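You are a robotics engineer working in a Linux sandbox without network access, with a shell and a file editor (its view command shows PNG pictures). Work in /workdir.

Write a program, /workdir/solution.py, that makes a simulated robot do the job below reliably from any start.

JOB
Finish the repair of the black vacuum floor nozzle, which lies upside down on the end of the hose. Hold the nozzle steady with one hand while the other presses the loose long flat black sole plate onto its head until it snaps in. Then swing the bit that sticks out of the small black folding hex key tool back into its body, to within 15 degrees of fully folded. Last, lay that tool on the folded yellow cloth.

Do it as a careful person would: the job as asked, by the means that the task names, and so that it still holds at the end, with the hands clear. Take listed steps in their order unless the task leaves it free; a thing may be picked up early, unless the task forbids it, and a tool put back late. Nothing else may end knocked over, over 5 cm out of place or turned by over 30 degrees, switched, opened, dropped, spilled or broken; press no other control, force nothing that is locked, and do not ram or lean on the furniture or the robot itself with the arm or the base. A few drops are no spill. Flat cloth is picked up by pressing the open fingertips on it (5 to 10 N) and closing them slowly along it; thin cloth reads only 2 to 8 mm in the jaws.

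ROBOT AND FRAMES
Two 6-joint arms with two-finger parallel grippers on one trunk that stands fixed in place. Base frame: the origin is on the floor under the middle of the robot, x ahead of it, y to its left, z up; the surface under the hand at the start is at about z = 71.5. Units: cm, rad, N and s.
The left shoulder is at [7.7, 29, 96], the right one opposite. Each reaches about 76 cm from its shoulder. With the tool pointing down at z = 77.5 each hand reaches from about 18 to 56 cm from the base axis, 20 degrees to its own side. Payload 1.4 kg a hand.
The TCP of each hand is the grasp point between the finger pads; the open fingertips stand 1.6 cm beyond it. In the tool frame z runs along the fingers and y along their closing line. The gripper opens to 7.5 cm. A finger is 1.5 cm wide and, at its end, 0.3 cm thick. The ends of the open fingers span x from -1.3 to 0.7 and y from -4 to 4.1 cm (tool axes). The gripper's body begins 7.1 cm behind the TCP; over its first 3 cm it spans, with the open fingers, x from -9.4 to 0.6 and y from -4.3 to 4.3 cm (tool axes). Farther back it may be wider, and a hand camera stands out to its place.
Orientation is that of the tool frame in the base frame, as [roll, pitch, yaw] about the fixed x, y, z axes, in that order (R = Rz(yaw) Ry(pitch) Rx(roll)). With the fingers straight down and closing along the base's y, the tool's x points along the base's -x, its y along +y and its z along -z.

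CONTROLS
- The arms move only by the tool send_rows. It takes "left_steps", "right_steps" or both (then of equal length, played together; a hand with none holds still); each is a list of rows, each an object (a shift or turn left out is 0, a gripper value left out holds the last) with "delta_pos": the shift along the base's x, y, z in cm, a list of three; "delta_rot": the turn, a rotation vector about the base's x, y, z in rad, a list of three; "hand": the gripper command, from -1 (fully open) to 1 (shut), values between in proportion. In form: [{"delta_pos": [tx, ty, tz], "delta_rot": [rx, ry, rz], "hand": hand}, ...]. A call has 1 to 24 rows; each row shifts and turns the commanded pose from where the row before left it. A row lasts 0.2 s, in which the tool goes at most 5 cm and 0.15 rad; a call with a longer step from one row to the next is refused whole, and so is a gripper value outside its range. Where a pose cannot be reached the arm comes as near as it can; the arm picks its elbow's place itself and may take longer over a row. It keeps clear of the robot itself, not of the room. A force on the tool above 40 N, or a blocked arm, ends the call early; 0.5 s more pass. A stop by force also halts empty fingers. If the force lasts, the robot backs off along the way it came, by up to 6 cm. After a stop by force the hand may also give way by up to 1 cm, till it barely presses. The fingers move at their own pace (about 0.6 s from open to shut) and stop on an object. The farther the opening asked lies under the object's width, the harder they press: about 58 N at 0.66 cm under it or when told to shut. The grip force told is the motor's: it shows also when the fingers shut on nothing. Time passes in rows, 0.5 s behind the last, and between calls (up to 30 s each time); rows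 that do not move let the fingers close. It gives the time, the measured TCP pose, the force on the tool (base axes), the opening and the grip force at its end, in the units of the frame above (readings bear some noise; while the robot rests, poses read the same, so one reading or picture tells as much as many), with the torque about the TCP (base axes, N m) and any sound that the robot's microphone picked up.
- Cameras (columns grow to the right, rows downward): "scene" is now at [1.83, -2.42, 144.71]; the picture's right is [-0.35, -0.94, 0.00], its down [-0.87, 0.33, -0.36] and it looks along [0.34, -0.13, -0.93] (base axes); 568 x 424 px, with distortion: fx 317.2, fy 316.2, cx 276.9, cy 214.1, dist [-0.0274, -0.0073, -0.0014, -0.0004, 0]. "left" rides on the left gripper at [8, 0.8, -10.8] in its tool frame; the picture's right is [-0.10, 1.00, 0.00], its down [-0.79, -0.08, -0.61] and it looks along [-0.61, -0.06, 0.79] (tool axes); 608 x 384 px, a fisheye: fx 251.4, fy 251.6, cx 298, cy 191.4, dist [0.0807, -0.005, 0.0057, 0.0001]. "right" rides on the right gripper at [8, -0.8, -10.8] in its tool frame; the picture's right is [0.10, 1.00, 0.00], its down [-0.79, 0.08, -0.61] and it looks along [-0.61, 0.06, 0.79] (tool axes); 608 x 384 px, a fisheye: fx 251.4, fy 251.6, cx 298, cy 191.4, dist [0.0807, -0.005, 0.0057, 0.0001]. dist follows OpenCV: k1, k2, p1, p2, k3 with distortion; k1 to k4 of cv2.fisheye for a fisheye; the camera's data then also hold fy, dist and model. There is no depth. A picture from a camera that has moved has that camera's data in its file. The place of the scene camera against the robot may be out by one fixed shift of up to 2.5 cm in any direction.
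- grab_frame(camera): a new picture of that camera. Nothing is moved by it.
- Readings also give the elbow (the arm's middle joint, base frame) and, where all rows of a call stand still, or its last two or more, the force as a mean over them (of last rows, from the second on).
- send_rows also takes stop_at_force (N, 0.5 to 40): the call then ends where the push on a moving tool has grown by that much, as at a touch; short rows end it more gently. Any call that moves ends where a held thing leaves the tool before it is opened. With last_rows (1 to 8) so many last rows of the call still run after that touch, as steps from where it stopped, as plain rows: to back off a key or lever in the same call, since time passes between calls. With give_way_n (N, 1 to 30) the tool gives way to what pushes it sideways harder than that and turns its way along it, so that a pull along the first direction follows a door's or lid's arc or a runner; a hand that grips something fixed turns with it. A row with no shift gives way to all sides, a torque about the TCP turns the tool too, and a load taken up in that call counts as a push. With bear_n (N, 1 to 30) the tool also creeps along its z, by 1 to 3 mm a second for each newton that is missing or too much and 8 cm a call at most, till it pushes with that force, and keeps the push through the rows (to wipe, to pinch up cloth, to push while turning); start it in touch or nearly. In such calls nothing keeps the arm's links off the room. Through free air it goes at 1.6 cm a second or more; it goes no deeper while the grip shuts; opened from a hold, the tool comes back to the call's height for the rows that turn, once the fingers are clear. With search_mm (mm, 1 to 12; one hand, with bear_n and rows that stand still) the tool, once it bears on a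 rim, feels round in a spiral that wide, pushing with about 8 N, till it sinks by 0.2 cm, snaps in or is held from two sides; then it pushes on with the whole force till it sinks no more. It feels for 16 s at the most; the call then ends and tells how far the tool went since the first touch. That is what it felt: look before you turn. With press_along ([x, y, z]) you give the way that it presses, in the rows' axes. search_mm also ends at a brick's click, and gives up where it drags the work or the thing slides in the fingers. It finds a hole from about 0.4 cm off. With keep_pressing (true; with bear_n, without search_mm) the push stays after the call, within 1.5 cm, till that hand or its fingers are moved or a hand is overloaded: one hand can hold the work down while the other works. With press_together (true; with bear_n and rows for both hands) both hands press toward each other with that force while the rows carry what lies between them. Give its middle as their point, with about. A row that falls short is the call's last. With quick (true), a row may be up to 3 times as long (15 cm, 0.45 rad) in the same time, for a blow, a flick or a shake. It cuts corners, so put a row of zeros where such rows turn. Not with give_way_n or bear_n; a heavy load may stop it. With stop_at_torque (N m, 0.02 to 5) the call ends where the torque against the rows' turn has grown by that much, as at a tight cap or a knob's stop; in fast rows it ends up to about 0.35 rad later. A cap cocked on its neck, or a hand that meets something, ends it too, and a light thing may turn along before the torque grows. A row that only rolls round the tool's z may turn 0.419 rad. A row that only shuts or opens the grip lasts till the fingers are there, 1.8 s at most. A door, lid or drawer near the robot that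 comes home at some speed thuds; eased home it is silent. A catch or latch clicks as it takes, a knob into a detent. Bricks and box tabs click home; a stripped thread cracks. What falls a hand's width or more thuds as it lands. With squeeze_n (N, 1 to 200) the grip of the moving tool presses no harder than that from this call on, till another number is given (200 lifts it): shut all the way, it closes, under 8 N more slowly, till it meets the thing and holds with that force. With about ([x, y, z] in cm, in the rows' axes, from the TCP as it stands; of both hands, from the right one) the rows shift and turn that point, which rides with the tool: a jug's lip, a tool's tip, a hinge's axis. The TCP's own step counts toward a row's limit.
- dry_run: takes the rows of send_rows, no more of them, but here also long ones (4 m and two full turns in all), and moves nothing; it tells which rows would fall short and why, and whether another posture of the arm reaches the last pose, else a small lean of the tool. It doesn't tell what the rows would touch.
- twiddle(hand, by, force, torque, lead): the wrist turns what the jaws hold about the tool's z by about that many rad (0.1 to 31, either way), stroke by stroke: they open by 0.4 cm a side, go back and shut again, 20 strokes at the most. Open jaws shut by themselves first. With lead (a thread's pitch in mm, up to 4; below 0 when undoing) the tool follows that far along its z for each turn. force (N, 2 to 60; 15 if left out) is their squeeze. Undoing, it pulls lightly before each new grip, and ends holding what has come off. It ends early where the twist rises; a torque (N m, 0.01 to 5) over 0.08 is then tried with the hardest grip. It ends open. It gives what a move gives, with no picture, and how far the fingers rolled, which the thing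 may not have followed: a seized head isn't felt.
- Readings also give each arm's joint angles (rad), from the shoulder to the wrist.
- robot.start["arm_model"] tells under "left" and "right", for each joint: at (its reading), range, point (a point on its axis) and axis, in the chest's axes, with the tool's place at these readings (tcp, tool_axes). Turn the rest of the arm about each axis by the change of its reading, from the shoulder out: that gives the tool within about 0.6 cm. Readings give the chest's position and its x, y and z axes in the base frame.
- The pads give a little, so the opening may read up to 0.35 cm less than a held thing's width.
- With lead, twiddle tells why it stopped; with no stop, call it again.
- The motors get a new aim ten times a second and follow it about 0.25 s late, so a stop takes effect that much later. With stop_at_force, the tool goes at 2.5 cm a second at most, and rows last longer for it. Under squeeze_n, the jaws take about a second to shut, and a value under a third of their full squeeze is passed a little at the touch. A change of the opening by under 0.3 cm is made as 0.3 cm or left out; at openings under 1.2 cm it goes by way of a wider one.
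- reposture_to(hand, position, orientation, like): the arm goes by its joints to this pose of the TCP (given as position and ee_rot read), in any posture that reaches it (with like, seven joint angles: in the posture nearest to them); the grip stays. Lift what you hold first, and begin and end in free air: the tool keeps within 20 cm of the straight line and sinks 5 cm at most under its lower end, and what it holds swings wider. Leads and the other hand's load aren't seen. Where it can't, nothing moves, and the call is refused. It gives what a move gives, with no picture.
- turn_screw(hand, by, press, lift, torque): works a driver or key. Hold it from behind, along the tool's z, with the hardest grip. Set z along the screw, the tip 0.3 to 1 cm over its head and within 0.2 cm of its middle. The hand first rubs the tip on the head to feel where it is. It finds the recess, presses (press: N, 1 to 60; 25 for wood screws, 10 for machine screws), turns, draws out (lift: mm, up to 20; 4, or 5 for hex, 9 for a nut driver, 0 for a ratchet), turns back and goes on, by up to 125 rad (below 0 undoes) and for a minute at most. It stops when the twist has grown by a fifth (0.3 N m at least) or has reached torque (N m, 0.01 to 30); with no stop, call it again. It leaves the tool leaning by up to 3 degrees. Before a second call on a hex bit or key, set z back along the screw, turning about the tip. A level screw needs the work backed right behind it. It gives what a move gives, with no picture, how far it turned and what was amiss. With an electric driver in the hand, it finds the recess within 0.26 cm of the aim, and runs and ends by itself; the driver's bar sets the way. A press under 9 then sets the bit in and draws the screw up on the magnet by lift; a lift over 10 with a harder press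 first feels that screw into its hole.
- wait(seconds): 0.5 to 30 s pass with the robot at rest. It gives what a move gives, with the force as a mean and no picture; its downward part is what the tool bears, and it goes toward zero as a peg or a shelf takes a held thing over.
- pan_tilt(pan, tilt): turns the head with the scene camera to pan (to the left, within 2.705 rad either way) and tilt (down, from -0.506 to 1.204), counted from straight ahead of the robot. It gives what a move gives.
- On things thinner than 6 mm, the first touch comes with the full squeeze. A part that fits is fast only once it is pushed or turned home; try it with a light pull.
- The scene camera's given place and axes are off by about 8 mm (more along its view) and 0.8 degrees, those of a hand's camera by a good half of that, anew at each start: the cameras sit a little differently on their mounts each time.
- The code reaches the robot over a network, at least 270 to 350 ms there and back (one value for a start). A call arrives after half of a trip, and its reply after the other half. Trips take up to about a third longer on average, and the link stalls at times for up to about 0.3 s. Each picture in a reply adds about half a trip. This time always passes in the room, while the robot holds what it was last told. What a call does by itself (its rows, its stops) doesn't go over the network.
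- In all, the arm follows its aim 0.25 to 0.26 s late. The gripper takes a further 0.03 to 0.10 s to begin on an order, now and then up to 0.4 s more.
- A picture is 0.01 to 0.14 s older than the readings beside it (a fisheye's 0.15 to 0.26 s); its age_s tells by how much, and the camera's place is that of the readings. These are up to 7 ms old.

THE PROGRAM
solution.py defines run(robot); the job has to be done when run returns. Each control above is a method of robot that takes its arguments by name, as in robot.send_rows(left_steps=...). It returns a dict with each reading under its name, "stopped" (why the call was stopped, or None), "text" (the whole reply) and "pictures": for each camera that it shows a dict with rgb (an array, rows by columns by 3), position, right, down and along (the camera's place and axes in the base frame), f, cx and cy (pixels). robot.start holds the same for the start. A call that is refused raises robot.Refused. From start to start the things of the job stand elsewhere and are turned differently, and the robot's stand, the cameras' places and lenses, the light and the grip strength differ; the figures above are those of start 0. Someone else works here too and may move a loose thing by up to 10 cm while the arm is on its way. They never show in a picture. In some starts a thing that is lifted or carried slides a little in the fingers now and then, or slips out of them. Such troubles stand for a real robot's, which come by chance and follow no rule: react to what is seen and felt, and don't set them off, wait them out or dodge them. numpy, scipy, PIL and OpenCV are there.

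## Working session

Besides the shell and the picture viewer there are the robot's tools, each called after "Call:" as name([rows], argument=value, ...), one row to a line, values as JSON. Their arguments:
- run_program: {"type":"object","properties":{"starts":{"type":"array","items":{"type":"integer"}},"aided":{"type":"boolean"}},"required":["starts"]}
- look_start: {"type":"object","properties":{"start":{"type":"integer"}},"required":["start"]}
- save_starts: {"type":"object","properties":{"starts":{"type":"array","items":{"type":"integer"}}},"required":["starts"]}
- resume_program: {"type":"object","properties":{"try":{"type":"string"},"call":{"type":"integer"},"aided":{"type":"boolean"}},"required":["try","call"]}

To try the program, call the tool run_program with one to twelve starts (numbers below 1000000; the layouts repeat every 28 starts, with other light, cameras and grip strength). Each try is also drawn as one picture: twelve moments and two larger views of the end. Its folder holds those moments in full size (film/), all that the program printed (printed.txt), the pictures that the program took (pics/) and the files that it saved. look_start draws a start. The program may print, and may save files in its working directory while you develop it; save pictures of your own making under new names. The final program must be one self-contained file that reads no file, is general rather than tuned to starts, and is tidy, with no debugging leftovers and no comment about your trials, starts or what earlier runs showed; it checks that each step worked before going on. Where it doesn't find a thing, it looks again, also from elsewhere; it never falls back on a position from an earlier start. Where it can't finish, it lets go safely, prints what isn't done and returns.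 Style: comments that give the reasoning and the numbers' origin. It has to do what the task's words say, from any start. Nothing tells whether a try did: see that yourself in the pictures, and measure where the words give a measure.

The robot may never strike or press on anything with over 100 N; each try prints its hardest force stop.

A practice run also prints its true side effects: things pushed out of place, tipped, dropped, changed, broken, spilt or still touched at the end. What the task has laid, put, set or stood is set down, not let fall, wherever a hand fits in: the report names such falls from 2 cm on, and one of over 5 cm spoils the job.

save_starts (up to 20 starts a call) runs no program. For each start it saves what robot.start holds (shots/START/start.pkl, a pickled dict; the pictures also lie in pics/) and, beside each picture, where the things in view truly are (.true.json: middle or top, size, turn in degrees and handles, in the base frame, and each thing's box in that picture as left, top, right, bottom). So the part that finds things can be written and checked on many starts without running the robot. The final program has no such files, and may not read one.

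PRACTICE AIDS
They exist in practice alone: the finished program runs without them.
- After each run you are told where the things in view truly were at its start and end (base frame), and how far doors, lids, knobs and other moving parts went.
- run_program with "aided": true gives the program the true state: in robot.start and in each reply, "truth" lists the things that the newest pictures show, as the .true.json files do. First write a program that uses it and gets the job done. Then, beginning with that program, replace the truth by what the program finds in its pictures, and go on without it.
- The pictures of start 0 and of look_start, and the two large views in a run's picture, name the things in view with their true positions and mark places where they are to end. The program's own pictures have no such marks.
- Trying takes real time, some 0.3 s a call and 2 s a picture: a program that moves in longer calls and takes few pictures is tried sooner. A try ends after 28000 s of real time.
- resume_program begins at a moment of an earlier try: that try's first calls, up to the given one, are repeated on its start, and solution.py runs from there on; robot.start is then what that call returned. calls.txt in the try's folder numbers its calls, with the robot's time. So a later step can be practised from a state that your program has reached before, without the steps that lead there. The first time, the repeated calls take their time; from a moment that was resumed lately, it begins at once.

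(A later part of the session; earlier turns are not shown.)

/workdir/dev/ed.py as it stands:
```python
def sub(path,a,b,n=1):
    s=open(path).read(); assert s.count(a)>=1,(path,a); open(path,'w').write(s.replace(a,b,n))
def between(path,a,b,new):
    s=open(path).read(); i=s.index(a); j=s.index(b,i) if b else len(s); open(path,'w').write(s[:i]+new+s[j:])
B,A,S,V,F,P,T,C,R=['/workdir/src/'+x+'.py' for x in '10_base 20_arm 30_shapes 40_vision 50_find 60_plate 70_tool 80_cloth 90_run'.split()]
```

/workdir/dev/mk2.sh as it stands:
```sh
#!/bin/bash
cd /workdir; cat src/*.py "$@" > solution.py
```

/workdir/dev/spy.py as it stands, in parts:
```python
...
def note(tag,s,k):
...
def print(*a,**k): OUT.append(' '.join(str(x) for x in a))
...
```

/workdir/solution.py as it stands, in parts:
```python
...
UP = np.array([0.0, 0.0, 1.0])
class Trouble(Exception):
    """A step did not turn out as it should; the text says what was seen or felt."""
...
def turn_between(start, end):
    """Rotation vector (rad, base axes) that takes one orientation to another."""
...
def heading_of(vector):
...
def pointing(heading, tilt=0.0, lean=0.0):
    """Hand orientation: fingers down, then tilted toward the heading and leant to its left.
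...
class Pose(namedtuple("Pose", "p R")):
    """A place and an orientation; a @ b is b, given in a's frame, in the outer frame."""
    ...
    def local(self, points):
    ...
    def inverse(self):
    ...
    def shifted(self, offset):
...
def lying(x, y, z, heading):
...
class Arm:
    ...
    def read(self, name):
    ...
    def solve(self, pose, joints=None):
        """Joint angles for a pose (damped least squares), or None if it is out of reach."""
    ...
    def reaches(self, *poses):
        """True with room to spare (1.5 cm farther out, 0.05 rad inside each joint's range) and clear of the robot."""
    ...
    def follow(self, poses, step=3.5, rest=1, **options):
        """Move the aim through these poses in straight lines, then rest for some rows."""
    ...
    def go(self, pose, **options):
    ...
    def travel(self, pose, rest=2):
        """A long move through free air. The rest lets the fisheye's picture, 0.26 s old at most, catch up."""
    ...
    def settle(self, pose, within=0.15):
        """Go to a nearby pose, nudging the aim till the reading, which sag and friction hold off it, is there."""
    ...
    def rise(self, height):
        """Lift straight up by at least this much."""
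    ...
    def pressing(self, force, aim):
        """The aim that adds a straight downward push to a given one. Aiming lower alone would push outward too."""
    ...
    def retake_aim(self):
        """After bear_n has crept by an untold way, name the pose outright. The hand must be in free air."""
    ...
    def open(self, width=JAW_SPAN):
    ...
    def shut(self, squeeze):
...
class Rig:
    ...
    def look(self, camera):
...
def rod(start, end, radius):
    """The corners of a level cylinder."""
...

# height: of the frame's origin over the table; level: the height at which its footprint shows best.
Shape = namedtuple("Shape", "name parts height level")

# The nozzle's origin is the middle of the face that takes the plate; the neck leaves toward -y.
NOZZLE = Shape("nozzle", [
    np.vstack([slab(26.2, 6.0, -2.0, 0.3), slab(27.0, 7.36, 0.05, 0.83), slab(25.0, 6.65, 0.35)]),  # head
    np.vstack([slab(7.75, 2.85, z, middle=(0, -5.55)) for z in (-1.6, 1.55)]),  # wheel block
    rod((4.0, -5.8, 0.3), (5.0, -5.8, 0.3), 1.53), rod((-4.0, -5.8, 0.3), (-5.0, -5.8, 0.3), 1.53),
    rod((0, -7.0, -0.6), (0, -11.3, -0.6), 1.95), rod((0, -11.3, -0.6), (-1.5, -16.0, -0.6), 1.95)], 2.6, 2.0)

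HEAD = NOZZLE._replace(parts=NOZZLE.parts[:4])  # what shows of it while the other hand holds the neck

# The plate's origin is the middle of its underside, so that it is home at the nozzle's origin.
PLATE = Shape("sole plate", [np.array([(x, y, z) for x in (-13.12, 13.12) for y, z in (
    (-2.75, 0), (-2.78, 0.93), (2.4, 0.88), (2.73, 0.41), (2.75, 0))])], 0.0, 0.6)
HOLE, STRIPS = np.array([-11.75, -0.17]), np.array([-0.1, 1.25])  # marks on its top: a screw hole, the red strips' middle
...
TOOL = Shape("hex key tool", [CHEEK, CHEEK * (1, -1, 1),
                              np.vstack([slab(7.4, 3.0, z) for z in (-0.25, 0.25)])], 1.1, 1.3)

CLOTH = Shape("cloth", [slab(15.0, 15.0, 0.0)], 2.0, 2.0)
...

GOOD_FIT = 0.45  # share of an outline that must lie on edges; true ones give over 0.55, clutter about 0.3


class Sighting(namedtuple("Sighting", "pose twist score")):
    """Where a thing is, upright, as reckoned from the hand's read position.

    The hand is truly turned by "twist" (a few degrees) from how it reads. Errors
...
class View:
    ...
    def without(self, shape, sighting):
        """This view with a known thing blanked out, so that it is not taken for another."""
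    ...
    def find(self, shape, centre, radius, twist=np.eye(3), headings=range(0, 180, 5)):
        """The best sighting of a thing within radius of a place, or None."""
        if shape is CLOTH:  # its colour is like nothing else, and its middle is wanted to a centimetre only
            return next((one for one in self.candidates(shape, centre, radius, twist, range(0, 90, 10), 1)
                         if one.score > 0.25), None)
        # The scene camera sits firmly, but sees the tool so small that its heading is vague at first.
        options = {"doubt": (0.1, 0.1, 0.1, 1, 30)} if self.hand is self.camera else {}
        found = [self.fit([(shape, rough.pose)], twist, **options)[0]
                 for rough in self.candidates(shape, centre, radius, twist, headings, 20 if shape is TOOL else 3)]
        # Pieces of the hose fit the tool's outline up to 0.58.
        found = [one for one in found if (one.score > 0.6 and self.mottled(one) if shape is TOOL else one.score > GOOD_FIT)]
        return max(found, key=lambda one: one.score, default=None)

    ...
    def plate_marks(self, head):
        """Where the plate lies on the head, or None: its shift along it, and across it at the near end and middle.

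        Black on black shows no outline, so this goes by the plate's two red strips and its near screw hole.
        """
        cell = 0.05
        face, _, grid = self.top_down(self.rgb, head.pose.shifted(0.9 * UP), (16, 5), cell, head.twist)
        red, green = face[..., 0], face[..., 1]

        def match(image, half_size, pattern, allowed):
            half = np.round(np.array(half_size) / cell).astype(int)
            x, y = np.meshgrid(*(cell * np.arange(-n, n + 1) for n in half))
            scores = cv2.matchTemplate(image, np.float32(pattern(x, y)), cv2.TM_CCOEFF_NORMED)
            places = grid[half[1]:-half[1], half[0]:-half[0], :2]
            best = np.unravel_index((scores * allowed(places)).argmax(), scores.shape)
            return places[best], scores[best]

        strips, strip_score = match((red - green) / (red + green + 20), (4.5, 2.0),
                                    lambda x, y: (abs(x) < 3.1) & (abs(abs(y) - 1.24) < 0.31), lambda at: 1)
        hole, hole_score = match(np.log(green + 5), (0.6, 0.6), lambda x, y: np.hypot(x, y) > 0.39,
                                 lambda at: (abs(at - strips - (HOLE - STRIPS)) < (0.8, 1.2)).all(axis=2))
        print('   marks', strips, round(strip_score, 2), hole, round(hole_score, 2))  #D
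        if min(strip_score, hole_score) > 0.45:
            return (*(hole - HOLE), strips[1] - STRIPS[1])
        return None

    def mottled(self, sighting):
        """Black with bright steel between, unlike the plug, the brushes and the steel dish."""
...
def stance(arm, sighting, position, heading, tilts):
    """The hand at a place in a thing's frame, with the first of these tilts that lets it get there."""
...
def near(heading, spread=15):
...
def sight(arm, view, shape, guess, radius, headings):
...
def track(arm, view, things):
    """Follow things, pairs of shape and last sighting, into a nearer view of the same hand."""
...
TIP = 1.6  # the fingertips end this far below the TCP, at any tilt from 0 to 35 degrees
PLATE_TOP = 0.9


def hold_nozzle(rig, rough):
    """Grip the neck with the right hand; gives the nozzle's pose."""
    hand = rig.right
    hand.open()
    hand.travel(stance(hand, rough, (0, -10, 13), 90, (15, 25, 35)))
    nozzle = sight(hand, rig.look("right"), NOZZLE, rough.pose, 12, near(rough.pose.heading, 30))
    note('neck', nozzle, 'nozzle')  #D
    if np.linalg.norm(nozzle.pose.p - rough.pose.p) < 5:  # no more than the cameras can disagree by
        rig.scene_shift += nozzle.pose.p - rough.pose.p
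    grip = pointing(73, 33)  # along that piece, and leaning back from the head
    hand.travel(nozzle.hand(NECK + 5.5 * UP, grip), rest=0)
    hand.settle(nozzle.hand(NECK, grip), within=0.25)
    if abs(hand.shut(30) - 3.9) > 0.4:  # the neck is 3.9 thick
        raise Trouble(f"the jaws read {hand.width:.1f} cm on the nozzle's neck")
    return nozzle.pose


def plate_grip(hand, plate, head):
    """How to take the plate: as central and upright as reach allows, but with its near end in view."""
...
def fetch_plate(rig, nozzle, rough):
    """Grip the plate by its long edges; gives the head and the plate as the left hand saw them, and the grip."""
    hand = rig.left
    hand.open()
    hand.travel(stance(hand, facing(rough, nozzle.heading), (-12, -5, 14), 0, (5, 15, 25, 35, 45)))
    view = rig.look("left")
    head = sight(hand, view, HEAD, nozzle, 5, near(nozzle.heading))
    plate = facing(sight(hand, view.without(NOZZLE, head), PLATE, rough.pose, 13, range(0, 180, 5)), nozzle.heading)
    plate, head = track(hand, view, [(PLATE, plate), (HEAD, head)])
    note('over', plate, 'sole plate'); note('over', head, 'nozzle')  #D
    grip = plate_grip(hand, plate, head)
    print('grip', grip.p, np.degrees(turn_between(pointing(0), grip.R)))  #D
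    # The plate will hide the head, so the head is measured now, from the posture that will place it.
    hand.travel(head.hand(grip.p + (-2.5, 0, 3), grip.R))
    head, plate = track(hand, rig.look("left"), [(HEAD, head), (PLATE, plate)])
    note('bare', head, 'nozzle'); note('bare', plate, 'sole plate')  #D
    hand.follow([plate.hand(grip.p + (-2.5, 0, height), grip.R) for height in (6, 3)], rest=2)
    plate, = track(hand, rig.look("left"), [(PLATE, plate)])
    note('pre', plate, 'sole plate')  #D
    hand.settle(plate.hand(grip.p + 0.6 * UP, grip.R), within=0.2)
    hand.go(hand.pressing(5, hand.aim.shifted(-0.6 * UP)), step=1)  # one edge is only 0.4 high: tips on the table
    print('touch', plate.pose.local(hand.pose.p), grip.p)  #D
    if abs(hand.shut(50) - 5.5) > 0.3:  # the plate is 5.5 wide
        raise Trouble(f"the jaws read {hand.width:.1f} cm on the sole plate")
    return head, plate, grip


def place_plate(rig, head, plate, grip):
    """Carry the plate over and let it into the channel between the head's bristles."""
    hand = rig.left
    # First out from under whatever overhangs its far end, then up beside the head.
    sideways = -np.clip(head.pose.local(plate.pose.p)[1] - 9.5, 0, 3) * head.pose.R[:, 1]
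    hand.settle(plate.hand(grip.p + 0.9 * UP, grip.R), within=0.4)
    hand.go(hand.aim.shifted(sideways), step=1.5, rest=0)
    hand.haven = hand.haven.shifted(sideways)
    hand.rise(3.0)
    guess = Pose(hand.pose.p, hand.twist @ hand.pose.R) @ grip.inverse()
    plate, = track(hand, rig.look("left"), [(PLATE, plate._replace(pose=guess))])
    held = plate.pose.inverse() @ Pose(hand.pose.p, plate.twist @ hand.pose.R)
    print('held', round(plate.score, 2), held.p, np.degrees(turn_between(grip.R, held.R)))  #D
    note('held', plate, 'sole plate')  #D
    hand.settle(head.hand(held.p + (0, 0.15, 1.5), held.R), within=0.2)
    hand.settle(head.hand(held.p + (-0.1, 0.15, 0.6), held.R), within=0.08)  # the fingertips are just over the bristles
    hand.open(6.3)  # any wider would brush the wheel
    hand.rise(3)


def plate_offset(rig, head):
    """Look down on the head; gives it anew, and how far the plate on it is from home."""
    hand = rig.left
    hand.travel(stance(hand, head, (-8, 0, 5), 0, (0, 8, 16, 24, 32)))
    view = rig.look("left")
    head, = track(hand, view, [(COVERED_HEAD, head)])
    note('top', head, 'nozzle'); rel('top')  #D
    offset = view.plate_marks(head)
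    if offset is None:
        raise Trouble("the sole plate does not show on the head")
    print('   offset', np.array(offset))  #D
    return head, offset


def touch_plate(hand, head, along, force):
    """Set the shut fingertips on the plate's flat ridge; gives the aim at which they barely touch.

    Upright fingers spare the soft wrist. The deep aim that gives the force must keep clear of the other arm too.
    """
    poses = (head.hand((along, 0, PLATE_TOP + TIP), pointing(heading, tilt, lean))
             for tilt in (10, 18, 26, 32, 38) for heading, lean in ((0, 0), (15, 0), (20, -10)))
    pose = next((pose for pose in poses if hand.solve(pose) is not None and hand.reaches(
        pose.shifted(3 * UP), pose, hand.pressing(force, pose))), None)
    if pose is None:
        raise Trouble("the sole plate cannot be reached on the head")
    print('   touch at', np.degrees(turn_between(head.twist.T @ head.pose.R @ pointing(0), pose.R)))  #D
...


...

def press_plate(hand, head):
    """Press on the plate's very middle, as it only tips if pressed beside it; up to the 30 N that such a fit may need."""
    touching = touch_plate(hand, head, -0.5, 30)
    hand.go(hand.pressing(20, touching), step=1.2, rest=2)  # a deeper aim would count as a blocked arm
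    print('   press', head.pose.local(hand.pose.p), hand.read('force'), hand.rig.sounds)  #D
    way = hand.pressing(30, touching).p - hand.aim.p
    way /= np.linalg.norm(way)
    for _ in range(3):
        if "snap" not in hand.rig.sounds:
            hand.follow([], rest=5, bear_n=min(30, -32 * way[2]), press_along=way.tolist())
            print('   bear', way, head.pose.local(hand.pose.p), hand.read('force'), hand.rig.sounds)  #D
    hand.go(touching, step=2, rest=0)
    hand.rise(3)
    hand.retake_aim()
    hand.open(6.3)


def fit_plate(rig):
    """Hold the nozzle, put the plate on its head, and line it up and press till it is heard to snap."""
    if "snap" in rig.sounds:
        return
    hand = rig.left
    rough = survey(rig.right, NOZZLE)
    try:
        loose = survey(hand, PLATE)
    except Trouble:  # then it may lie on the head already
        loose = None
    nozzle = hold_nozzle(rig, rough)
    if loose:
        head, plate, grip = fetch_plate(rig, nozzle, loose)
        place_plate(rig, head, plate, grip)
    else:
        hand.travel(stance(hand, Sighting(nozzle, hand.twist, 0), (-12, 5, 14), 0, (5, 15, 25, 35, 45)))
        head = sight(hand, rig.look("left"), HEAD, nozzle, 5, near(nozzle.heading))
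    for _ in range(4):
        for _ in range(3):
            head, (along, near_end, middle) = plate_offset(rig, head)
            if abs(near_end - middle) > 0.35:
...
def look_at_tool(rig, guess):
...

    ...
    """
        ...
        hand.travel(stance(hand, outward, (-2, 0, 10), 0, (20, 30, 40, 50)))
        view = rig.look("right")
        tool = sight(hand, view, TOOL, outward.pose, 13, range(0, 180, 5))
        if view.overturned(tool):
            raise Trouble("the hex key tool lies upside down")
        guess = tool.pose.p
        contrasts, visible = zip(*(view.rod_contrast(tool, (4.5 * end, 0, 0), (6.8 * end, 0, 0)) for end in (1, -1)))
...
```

```bash
cd /workdir; cat > /tmp/e.py <<'E'
exec(open('/workdir/dev/ed.py').read())
sub(V,'''        """Where the plate lies on the head, or None: its shift along it, and across it at the near end and middle.
''','''        """The pose in the head's frame of the plate that lies on it, or None.
''')
sub(V,'''            return (*(hole - HOLE), strips[1] - STRIPS[1])
''','''            (along, near_end), middle = hole - HOLE, strips[1] - STRIPS[1]
            return lying(along, middle, 0, heading_of((-HOLE[0], middle - near_end)))
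''')
sub(V,'''        # Pieces of the hose fit the tool's outline up to 0.58.
        found = [one for one in found if (one.score > 0.6 and self.mottled(one) if shape is TOOL else one.score > GOOD_FIT)]
''','''        found = [one for one in found if one.score > shape.least and (shape is not TOOL or self.mottled(one))]
''')
sub(V,'''GOOD_FIT = 0.45  # share of an outline that must lie on edges; true ones give over 0.55, clutter about 0.3


''','')
sub(S,'''# height: of the frame's origin over the table; level: the height at which its footprint shows best.
Shape = namedtuple("Shape", "name parts height level")
''','''GOOD_FIT = 0.45  # share of an outline that must lie on edges; true ones give over 0.55, clutter about 0.3

# height: of the frame's origin over the table; level: the height at which its footprint shows best;
# least: the fit that a search asks of it.
Shape = namedtuple("Shape", "name parts height level least", defaults=[GOOD_FIT])
''')
sub(S,'''rod((0, -11.3, -0.6), (-1.5, -16.0, -0.6), 1.95)], 2.6, 2.0)

HEAD = NOZZLE._replace(parts=NOZZLE.parts[:4])  # what shows of it while the other hand holds the neck
''','''rod((0, -11.3, -0.6), (-1.5, -16.0, -0.6), 1.95)], 2.6, 2.0,
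    least=0.38)  # seen from the neck, a third of its outline is lost in shadow

HEAD = Shape("nozzle", NOZZLE.parts[:4], 2.6, 2.0)  # what shows of it while the other hand holds the neck
''')
sub(S,'''for z in (-0.25, 0.25)])], 1.1, 1.3)
''','''for z in (-0.25, 0.25)])], 1.1, 1.3,
             least=0.6)  # pieces of the hose fit this outline nearly so well
''')
sub(P,'''def hold_nozzle(rig, rough):''','''def hold_nozzle(rig, rough, loose):''')
sub(P,'''    nozzle = sight(hand, rig.look("right"), NOZZLE, rough.pose, 12, near(rough.pose.heading, 30))
''','''    view = rig.look("right")
    if loose:  # from here, a plate close behind the head would seem a part of it
        view = view.without(PLATE, loose)
    nozzle = sight(hand, view, NOZZLE, rough.pose, 12, near(rough.pose.heading, 30))
''')
sub(P,'''PLATE_TOP = 0.9
''','''PLATE_TOP = 0.9
PLATE_OPENING = 6.3  # over the head, any wider would brush the wheel
''')
between(P,'''def place_plate(''','''def plate_offset(''','''def grip_plate(hand, plate, grip, floor):
    """Go down beside the plate's long edges till the fingertips rest at this height in its frame, and shut."""
    hand.settle(plate.hand(grip.p + (floor + 0.8) * UP, grip.R), within=0.15)
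    hand.go(hand.pressing(5, hand.aim.shifted(-0.8 * UP)), step=1)  # pictures tell the height only so well
    print('touch', plate.pose.local(hand.pose.p), grip.p, hand.read('force'))  #D
    if abs(hand.shut(50) - 5.45) > 0.3:  # the plate is 5.5 wide
        raise Trouble(f"the jaws read {hand.width:.1f} cm on the sole plate")


def let_in(hand, head, plate, drop):
    """Let the held plate, last seen as given, into the channel between the head's bristles."""
    held = plate.inverse() @ Pose(hand.pose.p, head.twist @ hand.pose.R)
    hand.settle(head.hand(held.p + (0.05, 0.1, drop + 0.9), held.R), within=0.2)
    hand.settle(head.hand(held.p + (0.05, 0.1, drop), held.R), within=0.08)
    hand.open(PLATE_OPENING)
    hand.rise(3)


def place_plate(rig, head, plate, grip):
    """Carry the plate over to the head."""
    hand = rig.left
    # First out from under whatever overhangs its far end, then up beside the head.
    sideways = -np.clip(head.pose.local(plate.pose.p)[1] - 9.5, 0, 3) * head.pose.R[:, 1]
    hand.settle(plate.hand(grip.p + 0.9 * UP, grip.R), within=0.4)
    hand.go(hand.aim.shifted(sideways), step=1.5, rest=0)
    hand.haven = hand.haven.shifted(sideways)
    hand.rise(3.0)
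    guess = Pose(hand.pose.p, hand.twist @ hand.pose.R) @ grip.inverse()
    plate, = track(hand, rig.look("left"), [(PLATE, plate._replace(pose=guess))])
    note('held', plate, 'sole plate')  #D
    let_in(hand, head, holding(hand, plate), 0.6)  # the fingertips are then just over the bristles


def reseat_plate(hand, head, offset):
    """Take the plate by what stands out over the bristles, and let it in anew. Dragging would not do: its ribs catch."""
    print('   reseat')  #D
    plate = head._replace(pose=head.pose @ offset)
    grip = plate_grip(hand, plate, head)
    hand.travel(plate.hand(grip.p + 2.5 * UP, grip.R), rest=0)
    grip_plate(hand, plate, grip, BRISTLES)
    held = holding(hand, plate)
    hand.rise(1.5)
    let_in(hand, head, held, 0.5)


''')
sub(P,'''def let_in(hand, head, plate, drop):
    """Let the held plate, last seen as given, into the channel between the head's bristles."""
    held = plate.inverse() @ Pose(hand.pose.p, head.twist @ hand.pose.R)
''','''def holding(hand, sighting):
    """The hand's pose in the frame of a thing that it holds."""
    return sighting.pose.inverse() @ Pose(hand.pose.p, sighting.twist @ hand.pose.R)


def let_in(hand, head, held, drop):
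    """Let the held plate into the channel between the head's bristles, from this far over its seat."""
    print('held', held.p, np.degrees(turn_between(pointing(0), held.R)))  #D
''')
sub(P,'PLATE_TOP = 0.9\n','BRISTLES, PLATE_TOP = 0.35, 0.9  # heights over the face of the head\n')
between(P,'''    hand.settle(plate.hand(grip.p + 0.6 * UP, grip.R), within=0.2)''','''    return head, plate, grip''','''    grip_plate(hand, plate, grip, 0)  # one edge is only 0.4 high, so the fingertips must be on the table
''')
sub(P,'''    """Look down on the head; gives it anew, and how far the plate on it is from home."""
    hand = rig.left
''','''    """Look down on the head; gives it anew, and the plate's pose on it."""
    hand = rig.left
    hand.open(PLATE_OPENING)
''')
sub(P,"print('   offset', np.array(offset))","print('   offset', offset.p[:2], round(offset.heading, 1))")
between(P,'def touch_plate(','def fit_plate(','''def press_plate(hand, head):
    """Press on the plate's very middle, as it only tips if pressed beside it; up to the 30 N that such a fit may need.

    Upright fingers spare the soft wrist. The deep aim that gives the force must keep clear of the other arm too.
    """
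    poses = (head.hand((-0.5, 0, PLATE_TOP + TIP), pointing(heading, tilt, lean))
             for tilt in (10, 18, 26, 32, 38) for heading, lean in ((0, 0), (15, 0), (20, -10)))
    pose = next((pose for pose in poses if hand.solve(pose) is not None and hand.reaches(
        pose.shifted(3 * UP), pose, hand.pressing(30, pose))), None)
    if pose is None:
        raise Trouble("the sole plate cannot be reached on the head")
    print('   touch at', np.degrees(turn_between(head.twist.T @ head.pose.R @ pointing(0), pose.R)))  #D
    hand.shut(60)
    hand.travel(pose.shifted(2.5 * UP), rest=0)
    hand.settle(pose.shifted(0.6 * UP), within=0.2)
    touching = hand.aim.shifted(-0.6 * UP)
    hand.go(hand.pressing(20, touching), step=1.2, rest=2)  # a deeper aim would count as a blocked arm
    print('   press', head.pose.local(hand.pose.p), hand.read('force'), hand.rig.sounds)  #D
    way = hand.pressing(30, touching).p - hand.aim.p
    way /= np.linalg.norm(way)
    for _ in range(3):
        if "snap" not in hand.rig.sounds:
            hand.follow([], rest=5, bear_n=min(30, -32 * way[2]), press_along=way.tolist())
            print('   bear', way, head.pose.local(hand.pose.p), hand.read('force'), hand.rig.sounds)  #D
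    hand.go(touching, step=2, rest=0)
    hand.rise(3)
    hand.retake_aim()


''')
sub(P,"hold_nozzle(rig, rough)\n    if","hold_nozzle(rig, rough, loose)\n    if")
sub(P,'''    else:
        hand.travel(stance(hand, Sighting''','''    else:
        hand.open()
        hand.travel(stance(hand, Sighting''')
between(P,'''            head, (along, near_end, middle) = plate_offset''','''        press_plate(hand, head)''','''            head, offset = plate_offset(rig, head)
            # Beyond this it rides on the bristles or misses the catches; pressing drags it back a little.
            if -0.13 < offset.p[0] < 0.27 and abs(offset.p[1]) < 0.3 and abs(offset.heading) < 1.7:
                break
            reseat_plate(hand, head, offset)
''')
E
python3 /tmp/e.py; dev/mk2.sh dev/spy.py; python3 -c "
import ast;ast.parse(open('/workdir/solution.py').read())"; python3 -m pyflakes solution.py 2>&1 | head; cat dev/sum.py
```

```text
python3.13: No module named pyflakes
"""short summary of dev runs"""
import sys,glob,re
for d in sorted(glob.glob(f'/workdir/runs/{sys.argv[1]}_*')):
    try: t=open(d+'/out.txt').read()
    except Exception: continue
    print(d[14:],'nudges',t.count('nudge '),'press',t.count('   press'),'bear',t.count('   bear'),'drags',t.count('drag '),'grasps',t.count('felt'),'cam',re.findall(r'camera \w+ (\S+)',t),'tip',[m.split()[2] for m in re.findall(r'   tip \[(.*?)\]',t)],'flat',re.findall(r'flat TRUE bit (\S+)',t),'high',t.count(' high '))
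```

```bash
cd /workdir; sed -i "s/'nudges',t.count('nudge ')/'reseat',t.count('reseat')/" dev/sum.py; cat > dev/final.sh <<'E'
#!/bin/bash
cd /workdir; cat src/*.py | grep -v '#D$' > solution.py; python3 -c "import ast;ast.parse(open('solution.py').read())"; wc -l solution.py
E
chmod +x dev/final.sh; dev/final.sh
```

```text
1215 solution.py
```

Call:
run_program(starts=[2013,2015])

```text
start 2013: the program ran to its end; ended at 517 s after 345 calls; force stops 0; side effects: none; picture: runs/039_start2013/film.png
truly, at the start (base frame, cm): vacuum floor nozzle middle [48.8, -1.5, 73.5], turned 105.0 degrees; nozzle head middle [57.2, 2.9, 72.8], turned to 0.0 degrees (shut -14.0, open 14.0); fold-out cross-head bit middle [56.9, -22.7, 72.5], turned to 178.0 degrees (shut 0.0, open 180.0); folding hex key tool middle [60.9, -19.2, 72.6], turned 134.0 degrees; folded cleaning cloth middle [43.1, -27.6, 72.5], turned -135.0 degrees; vacuum hose handle middle [34.3, -13.0, 73.4], turned 105.0 degrees; steel parts dish middle [47.7, -44.2, 72.3], turned -131.0 degrees; far nozzle wheel middle [54.9, -4.0, 74.4], turned to 0.0 degrees (shut 0.0, open 360.0); near nozzle wheel middle [49.9, 3.4, 74.4], turned to 0.0 degrees (shut 0.0, open 360.0)
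truly, at the end (base frame, cm): vacuum floor nozzle middle [49.0, -1.1, 73.5], turned 105.0 degrees; nozzle head middle [57.4, 3.3, 72.8], turned to -0.0 degrees (shut -14.0, open 14.0); folding hex key tool middle [42.9, -27.3, 74.6], turned -86.0 degrees; folded cleaning cloth middle [43.0, -27.4, 72.5], turned -134.0 degrees; six millimetre hex key middle [40.9, -28.0, 74.7], turned to 0.1 degrees (shut 0.0, open 180.0); five millimetre hex key middle [40.8, -27.1, 74.7], turned to 0.1 degrees (shut 0.0, open 180.0); four millimetre hex key middle [40.7, -26.5, 74.7], turned to 0.1 degrees (shut 0.0, open 180.0); steel parts dish middle [47.7, -44.2, 72.3], turned -131.0 degrees; vacuum hose handle middle [34.6, -12.7, 73.4], turned 105.0 degrees
truly, parts that move: nozzle head turns from -14 (shut) to 14 (open) degrees: 0 at the start, -0.5 to 0.2 on the way, -0 at the end; fold-out cross-head bit turns from 0 (shut) to 180 (open) degrees: 178 at the start, 12.8 to 180 on the way, 12.9 at the end; far nozzle wheel turns from 0 (shut) to 360 (open) degrees: 0 at the start, 0 to 0 on the way, 0 at the end; near nozzle wheel turns from 0 (shut) to 360 (open) degrees: 0 at the start, 0 to 0 on the way, 0 at the end; two millimetre hex key turns from 0 (shut) to 180 (open) degrees: 0 at the start, 0 to 0.1 on the way, 0.1 at the end; six millimetre hex key turns from 0 (shut) to 180 (open) degrees: 0 at the start, 0 to 0.1 on the way, 0.1 at the end; three millimetre hex key turns from 0 (shut) to 180 (open) degrees: 0 at the start, 0 to 0.1 on the way, 0.1 at the end; five millimetre hex key turns from 0 (shut) to 180 (open) degrees: 0 at the start, 0 to 0.1 on the way, 0.1 at the end
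snapping the sole plate in: stopped in row 5 (left hand): the arm was blocked; the commanded pose is now the measured one
Done: the sole plate is snapped in, and the folded tool lies on the cloth.

start 2015: the program ran to its end; ended at 299 s after 184 calls; force stops 0; side effects: none; picture: runs/039_start2015/film.png
truly, at the start (base frame, cm): vacuum floor nozzle middle [45.2, 2.1, 73.5], turned 105.0 degrees; nozzle head middle [53.7, 6.5, 72.8], turned to 0.0 degrees (shut -14.0, open 14.0); folding hex key tool middle [55.0, -11.9, 72.6], turned -49.0 degrees; folded cleaning cloth middle [39.6, -24.0, 72.5], turned -135.0 degrees; near nozzle wheel middle [46.4, 6.9, 74.4], turned to 0.0 degrees (shut 0.0, open 360.0); vacuum hose handle middle [30.8, -9.4, 73.4], turned 105.0 degrees; far nozzle wheel middle [51.4, -0.5, 74.4], turned to 0.0 degrees (shut 0.0, open 360.0); plastic chip middle [15.2, -22.7, 71.6], turned -165.0 degrees; steel parts dish middle [44.2, -40.7, 72.3], turned -131.0 degrees; nozzle sole plate middle [63.0, 14.9, 72.0], turned -135.0 degrees
truly, at the end (base frame, cm): vacuum floor nozzle middle [45.3, 2.2, 73.5], turned 104.0 degrees; nozzle head middle [53.8, 6.5, 72.8], turned to -0.0 degrees (shut -14.0, open 14.0); fold-out cross-head bit middle [41.3, -24.5, 74.3], turned to 11.7 degrees (shut 0.0, open 180.0); folding hex key tool middle [39.9, -24.6, 74.6], turned -79.0 degrees; folded cleaning cloth middle [39.7, -24.6, 72.5], turned -135.0 degrees; six millimetre hex key middle [38.0, -25.6, 74.7], turned to 0.1 degrees (shut 0.0, open 180.0); five millimetre hex key middle [37.8, -24.7, 74.7], turned to 0.1 degrees (shut 0.0, open 180.0); steel parts dish middle [44.2, -40.7, 72.3], turned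 -131.0 degrees; four millimetre hex key middle [37.7, -24.0, 74.7], turned to 0.1 degrees (shut 0.0, open 180.0); plastic chip middle [15.2, -22.7, 71.6], turned -165.0 degrees; vacuum hose handle middle [30.8, -9.2, 73.4], turned 105.0 degrees
truly, parts that move: nozzle head turns from -14 (shut) to 14 (open) degrees: 0 at the start, 0 to 0 on the way, -0 at the end; near nozzle wheel turns from 0 (shut) to 360 (open) degrees: 0 at the start, 0 to 0 on the way, -0 at the end; far nozzle wheel turns from 0 (shut) to 360 (open) degrees: 0 at the start, 0 to 0 on the way, -0 at the end; fold-out cross-head bit turns from 0 (shut) to 180 (open) degrees: 178 at the start, 11.6 to 180 on the way, 11.7 at the end; six millimetre hex key turns from 0 (shut) to 180 (open) degrees: 0 at the start, 0 to 0.1 on the way, 0.1 at the end; four millimetre hex key turns from 0 (shut) to 180 (open) degrees: 0 at the start, 0 to 0.1 on the way, 0.1 at the end; five millimetre hex key turns from 0 (shut) to 180 (open) degrees: 0 at the start, 0 to 0.1 on the way, 0.1 at the end; three millimetre hex key turns from 0 (shut) to 180 (open) degrees: 0 at the start, 0 to 0.1 on the way, 0.1 at the end
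Done: the sole plate is snapped in, and the folded tool lies on the cloth.
```

```bash
cd /workdir; sed -n 60,130p runs/039_start2013/calls.txt | cut -c1-100 | awk '{printf "%s | ", $0} END {print ""}'; grep -l "blocked" runs/03[2-6]*/out.txt; grep -h -B3 "!!.*blocked" runs/03[5-6]*/out.txt | cut -c1-200
```

```text
60 90.6 s grab_frame | 61 92.8 s send_rows | 62 94.0 s send_rows | 63 95.3 s send_rows | 64 96.5 s send_rows | 65 97.7 s send_rows | 66 99.0 s send_rows | 67 100.2 s send_rows | 68 101.4 s send_rows | 69 103.2 s send_rows | 70 104.6 s send_rows | 71 105.8 s send_rows | 72 107.1 s send_rows | 73 107.4 s dry_run | 74 109.8 s send_rows | 75 110.1 s grab_frame | 76 110.6 s dry_run | 77 111.6 s send_rows | 78 112.8 s send_rows | 79 114.1 s send_rows | 80 115.3 s send_rows | 81 116.5 s send_rows | 82 117.7 s send_rows | 83 119.5 s send_rows | 84 121.7 s send_rows | 85 122.9 s send_rows | 86 124.2 s send_rows | 87 125.5 s send_rows | 88 126.7 s send_rows | 89 127.9 s send_rows | 90 129.1 s send_rows | 91 130.3 s send_rows | 92 131.5 s send_rows | 93 132.8 s send_rows | 94 133.9 s send_rows | 95 135.2 s send_rows | 96 136.4 s send_rows | 97 138.0 s send_rows | 98 139.4 s send_rows | 99 140.7 s send_rows | 100 141.9 s send_rows | 101 142.2 s dry_run | 102 143.7 s send_rows | 103 144.0 s grab_frame | 104 144.5 s dry_run | 105 145.5 s send_rows | 106 146.7 s send_rows | 107 148.0 s send_rows | 108 149.2 s send_rows | 109 150.4 s send_rows | 110 152.2 s send_rows | 111 154.6 s send_rows | 112 155.8 s send_rows | 113 157.0 s send_rows | 114 158.2 s send_rows | 115 159.4 s send_rows | 116 160.6 s send_rows | 117 161.8 s send_rows | 118 163.0 s send_rows | 119 164.2 s send_rows | 120 165.5 s send_rows | 121 166.7 s send_rows | 122 167.9 s send_rows | 123 169.1 s send_rows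 | 124 170.3 s send_rows | 125 171.7 s send_rows | 126 173.1 s send_rows | 127 174.6 s send_rows | 128 175.7 s send_rows | 129 176.1 s dry_run | 130 177.5 s send_rows | 
runs/032_start2/out.txt
runs/035_start17/out.txt
   offset [-0.05 -0.08  0.05]
   touch at [-21.26 -15.73  14.06]
   press [-1.28 -0.5   2.13] [ 0.6 -0.2 18.1] 
85 !! ['press_plate', 'fit_plate'] snap stopped in row 14 (left hand): the arm was blocked; the commanded pose is now the measured one
```

View /workdir/runs/039_start2013/film.png

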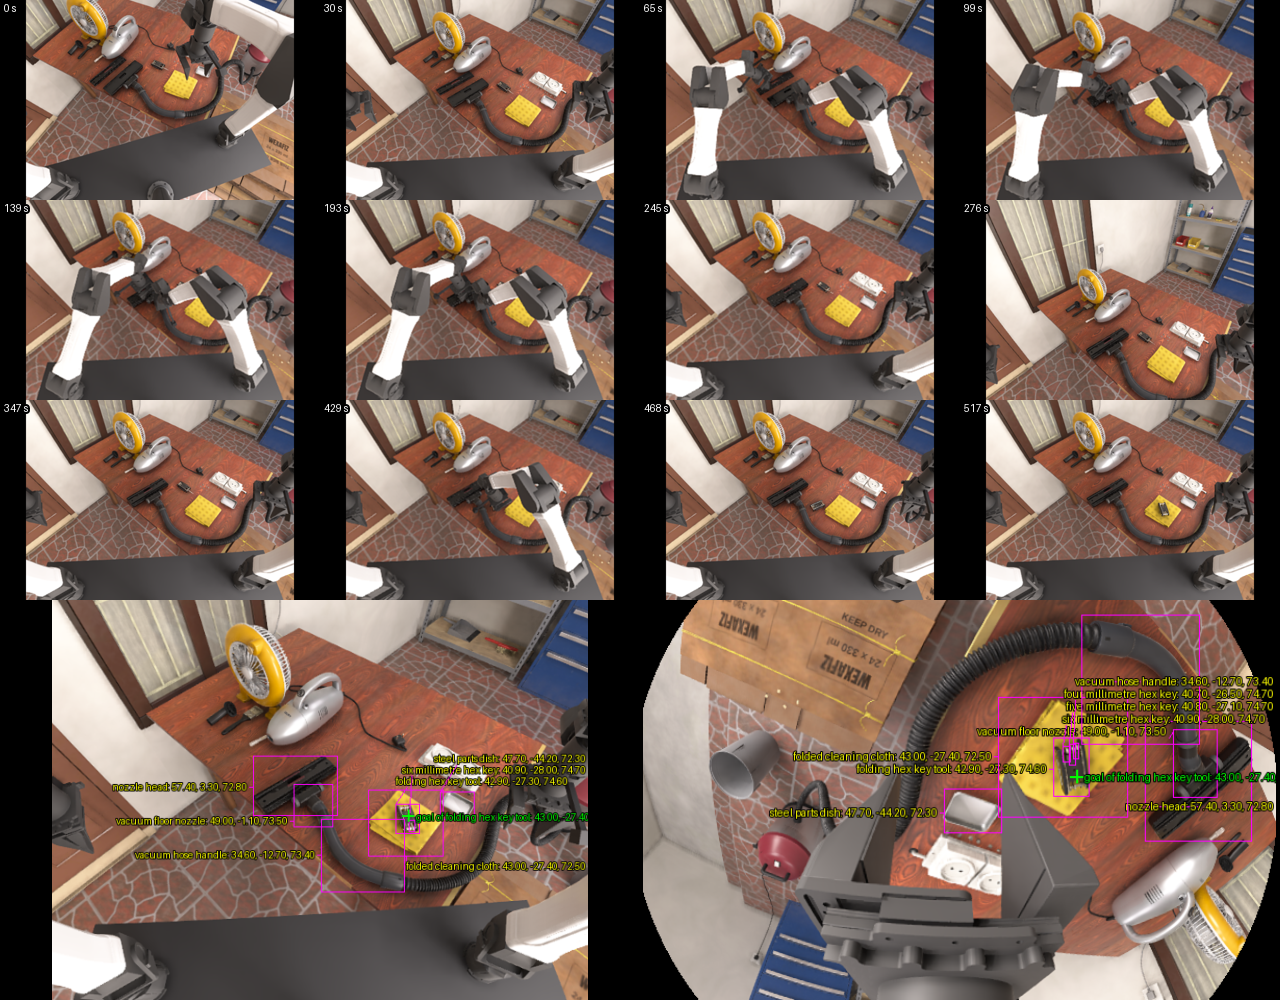

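```bash
cd /workdir; dev/mk2.sh dev/spy.py
```

```text
(no output)
```

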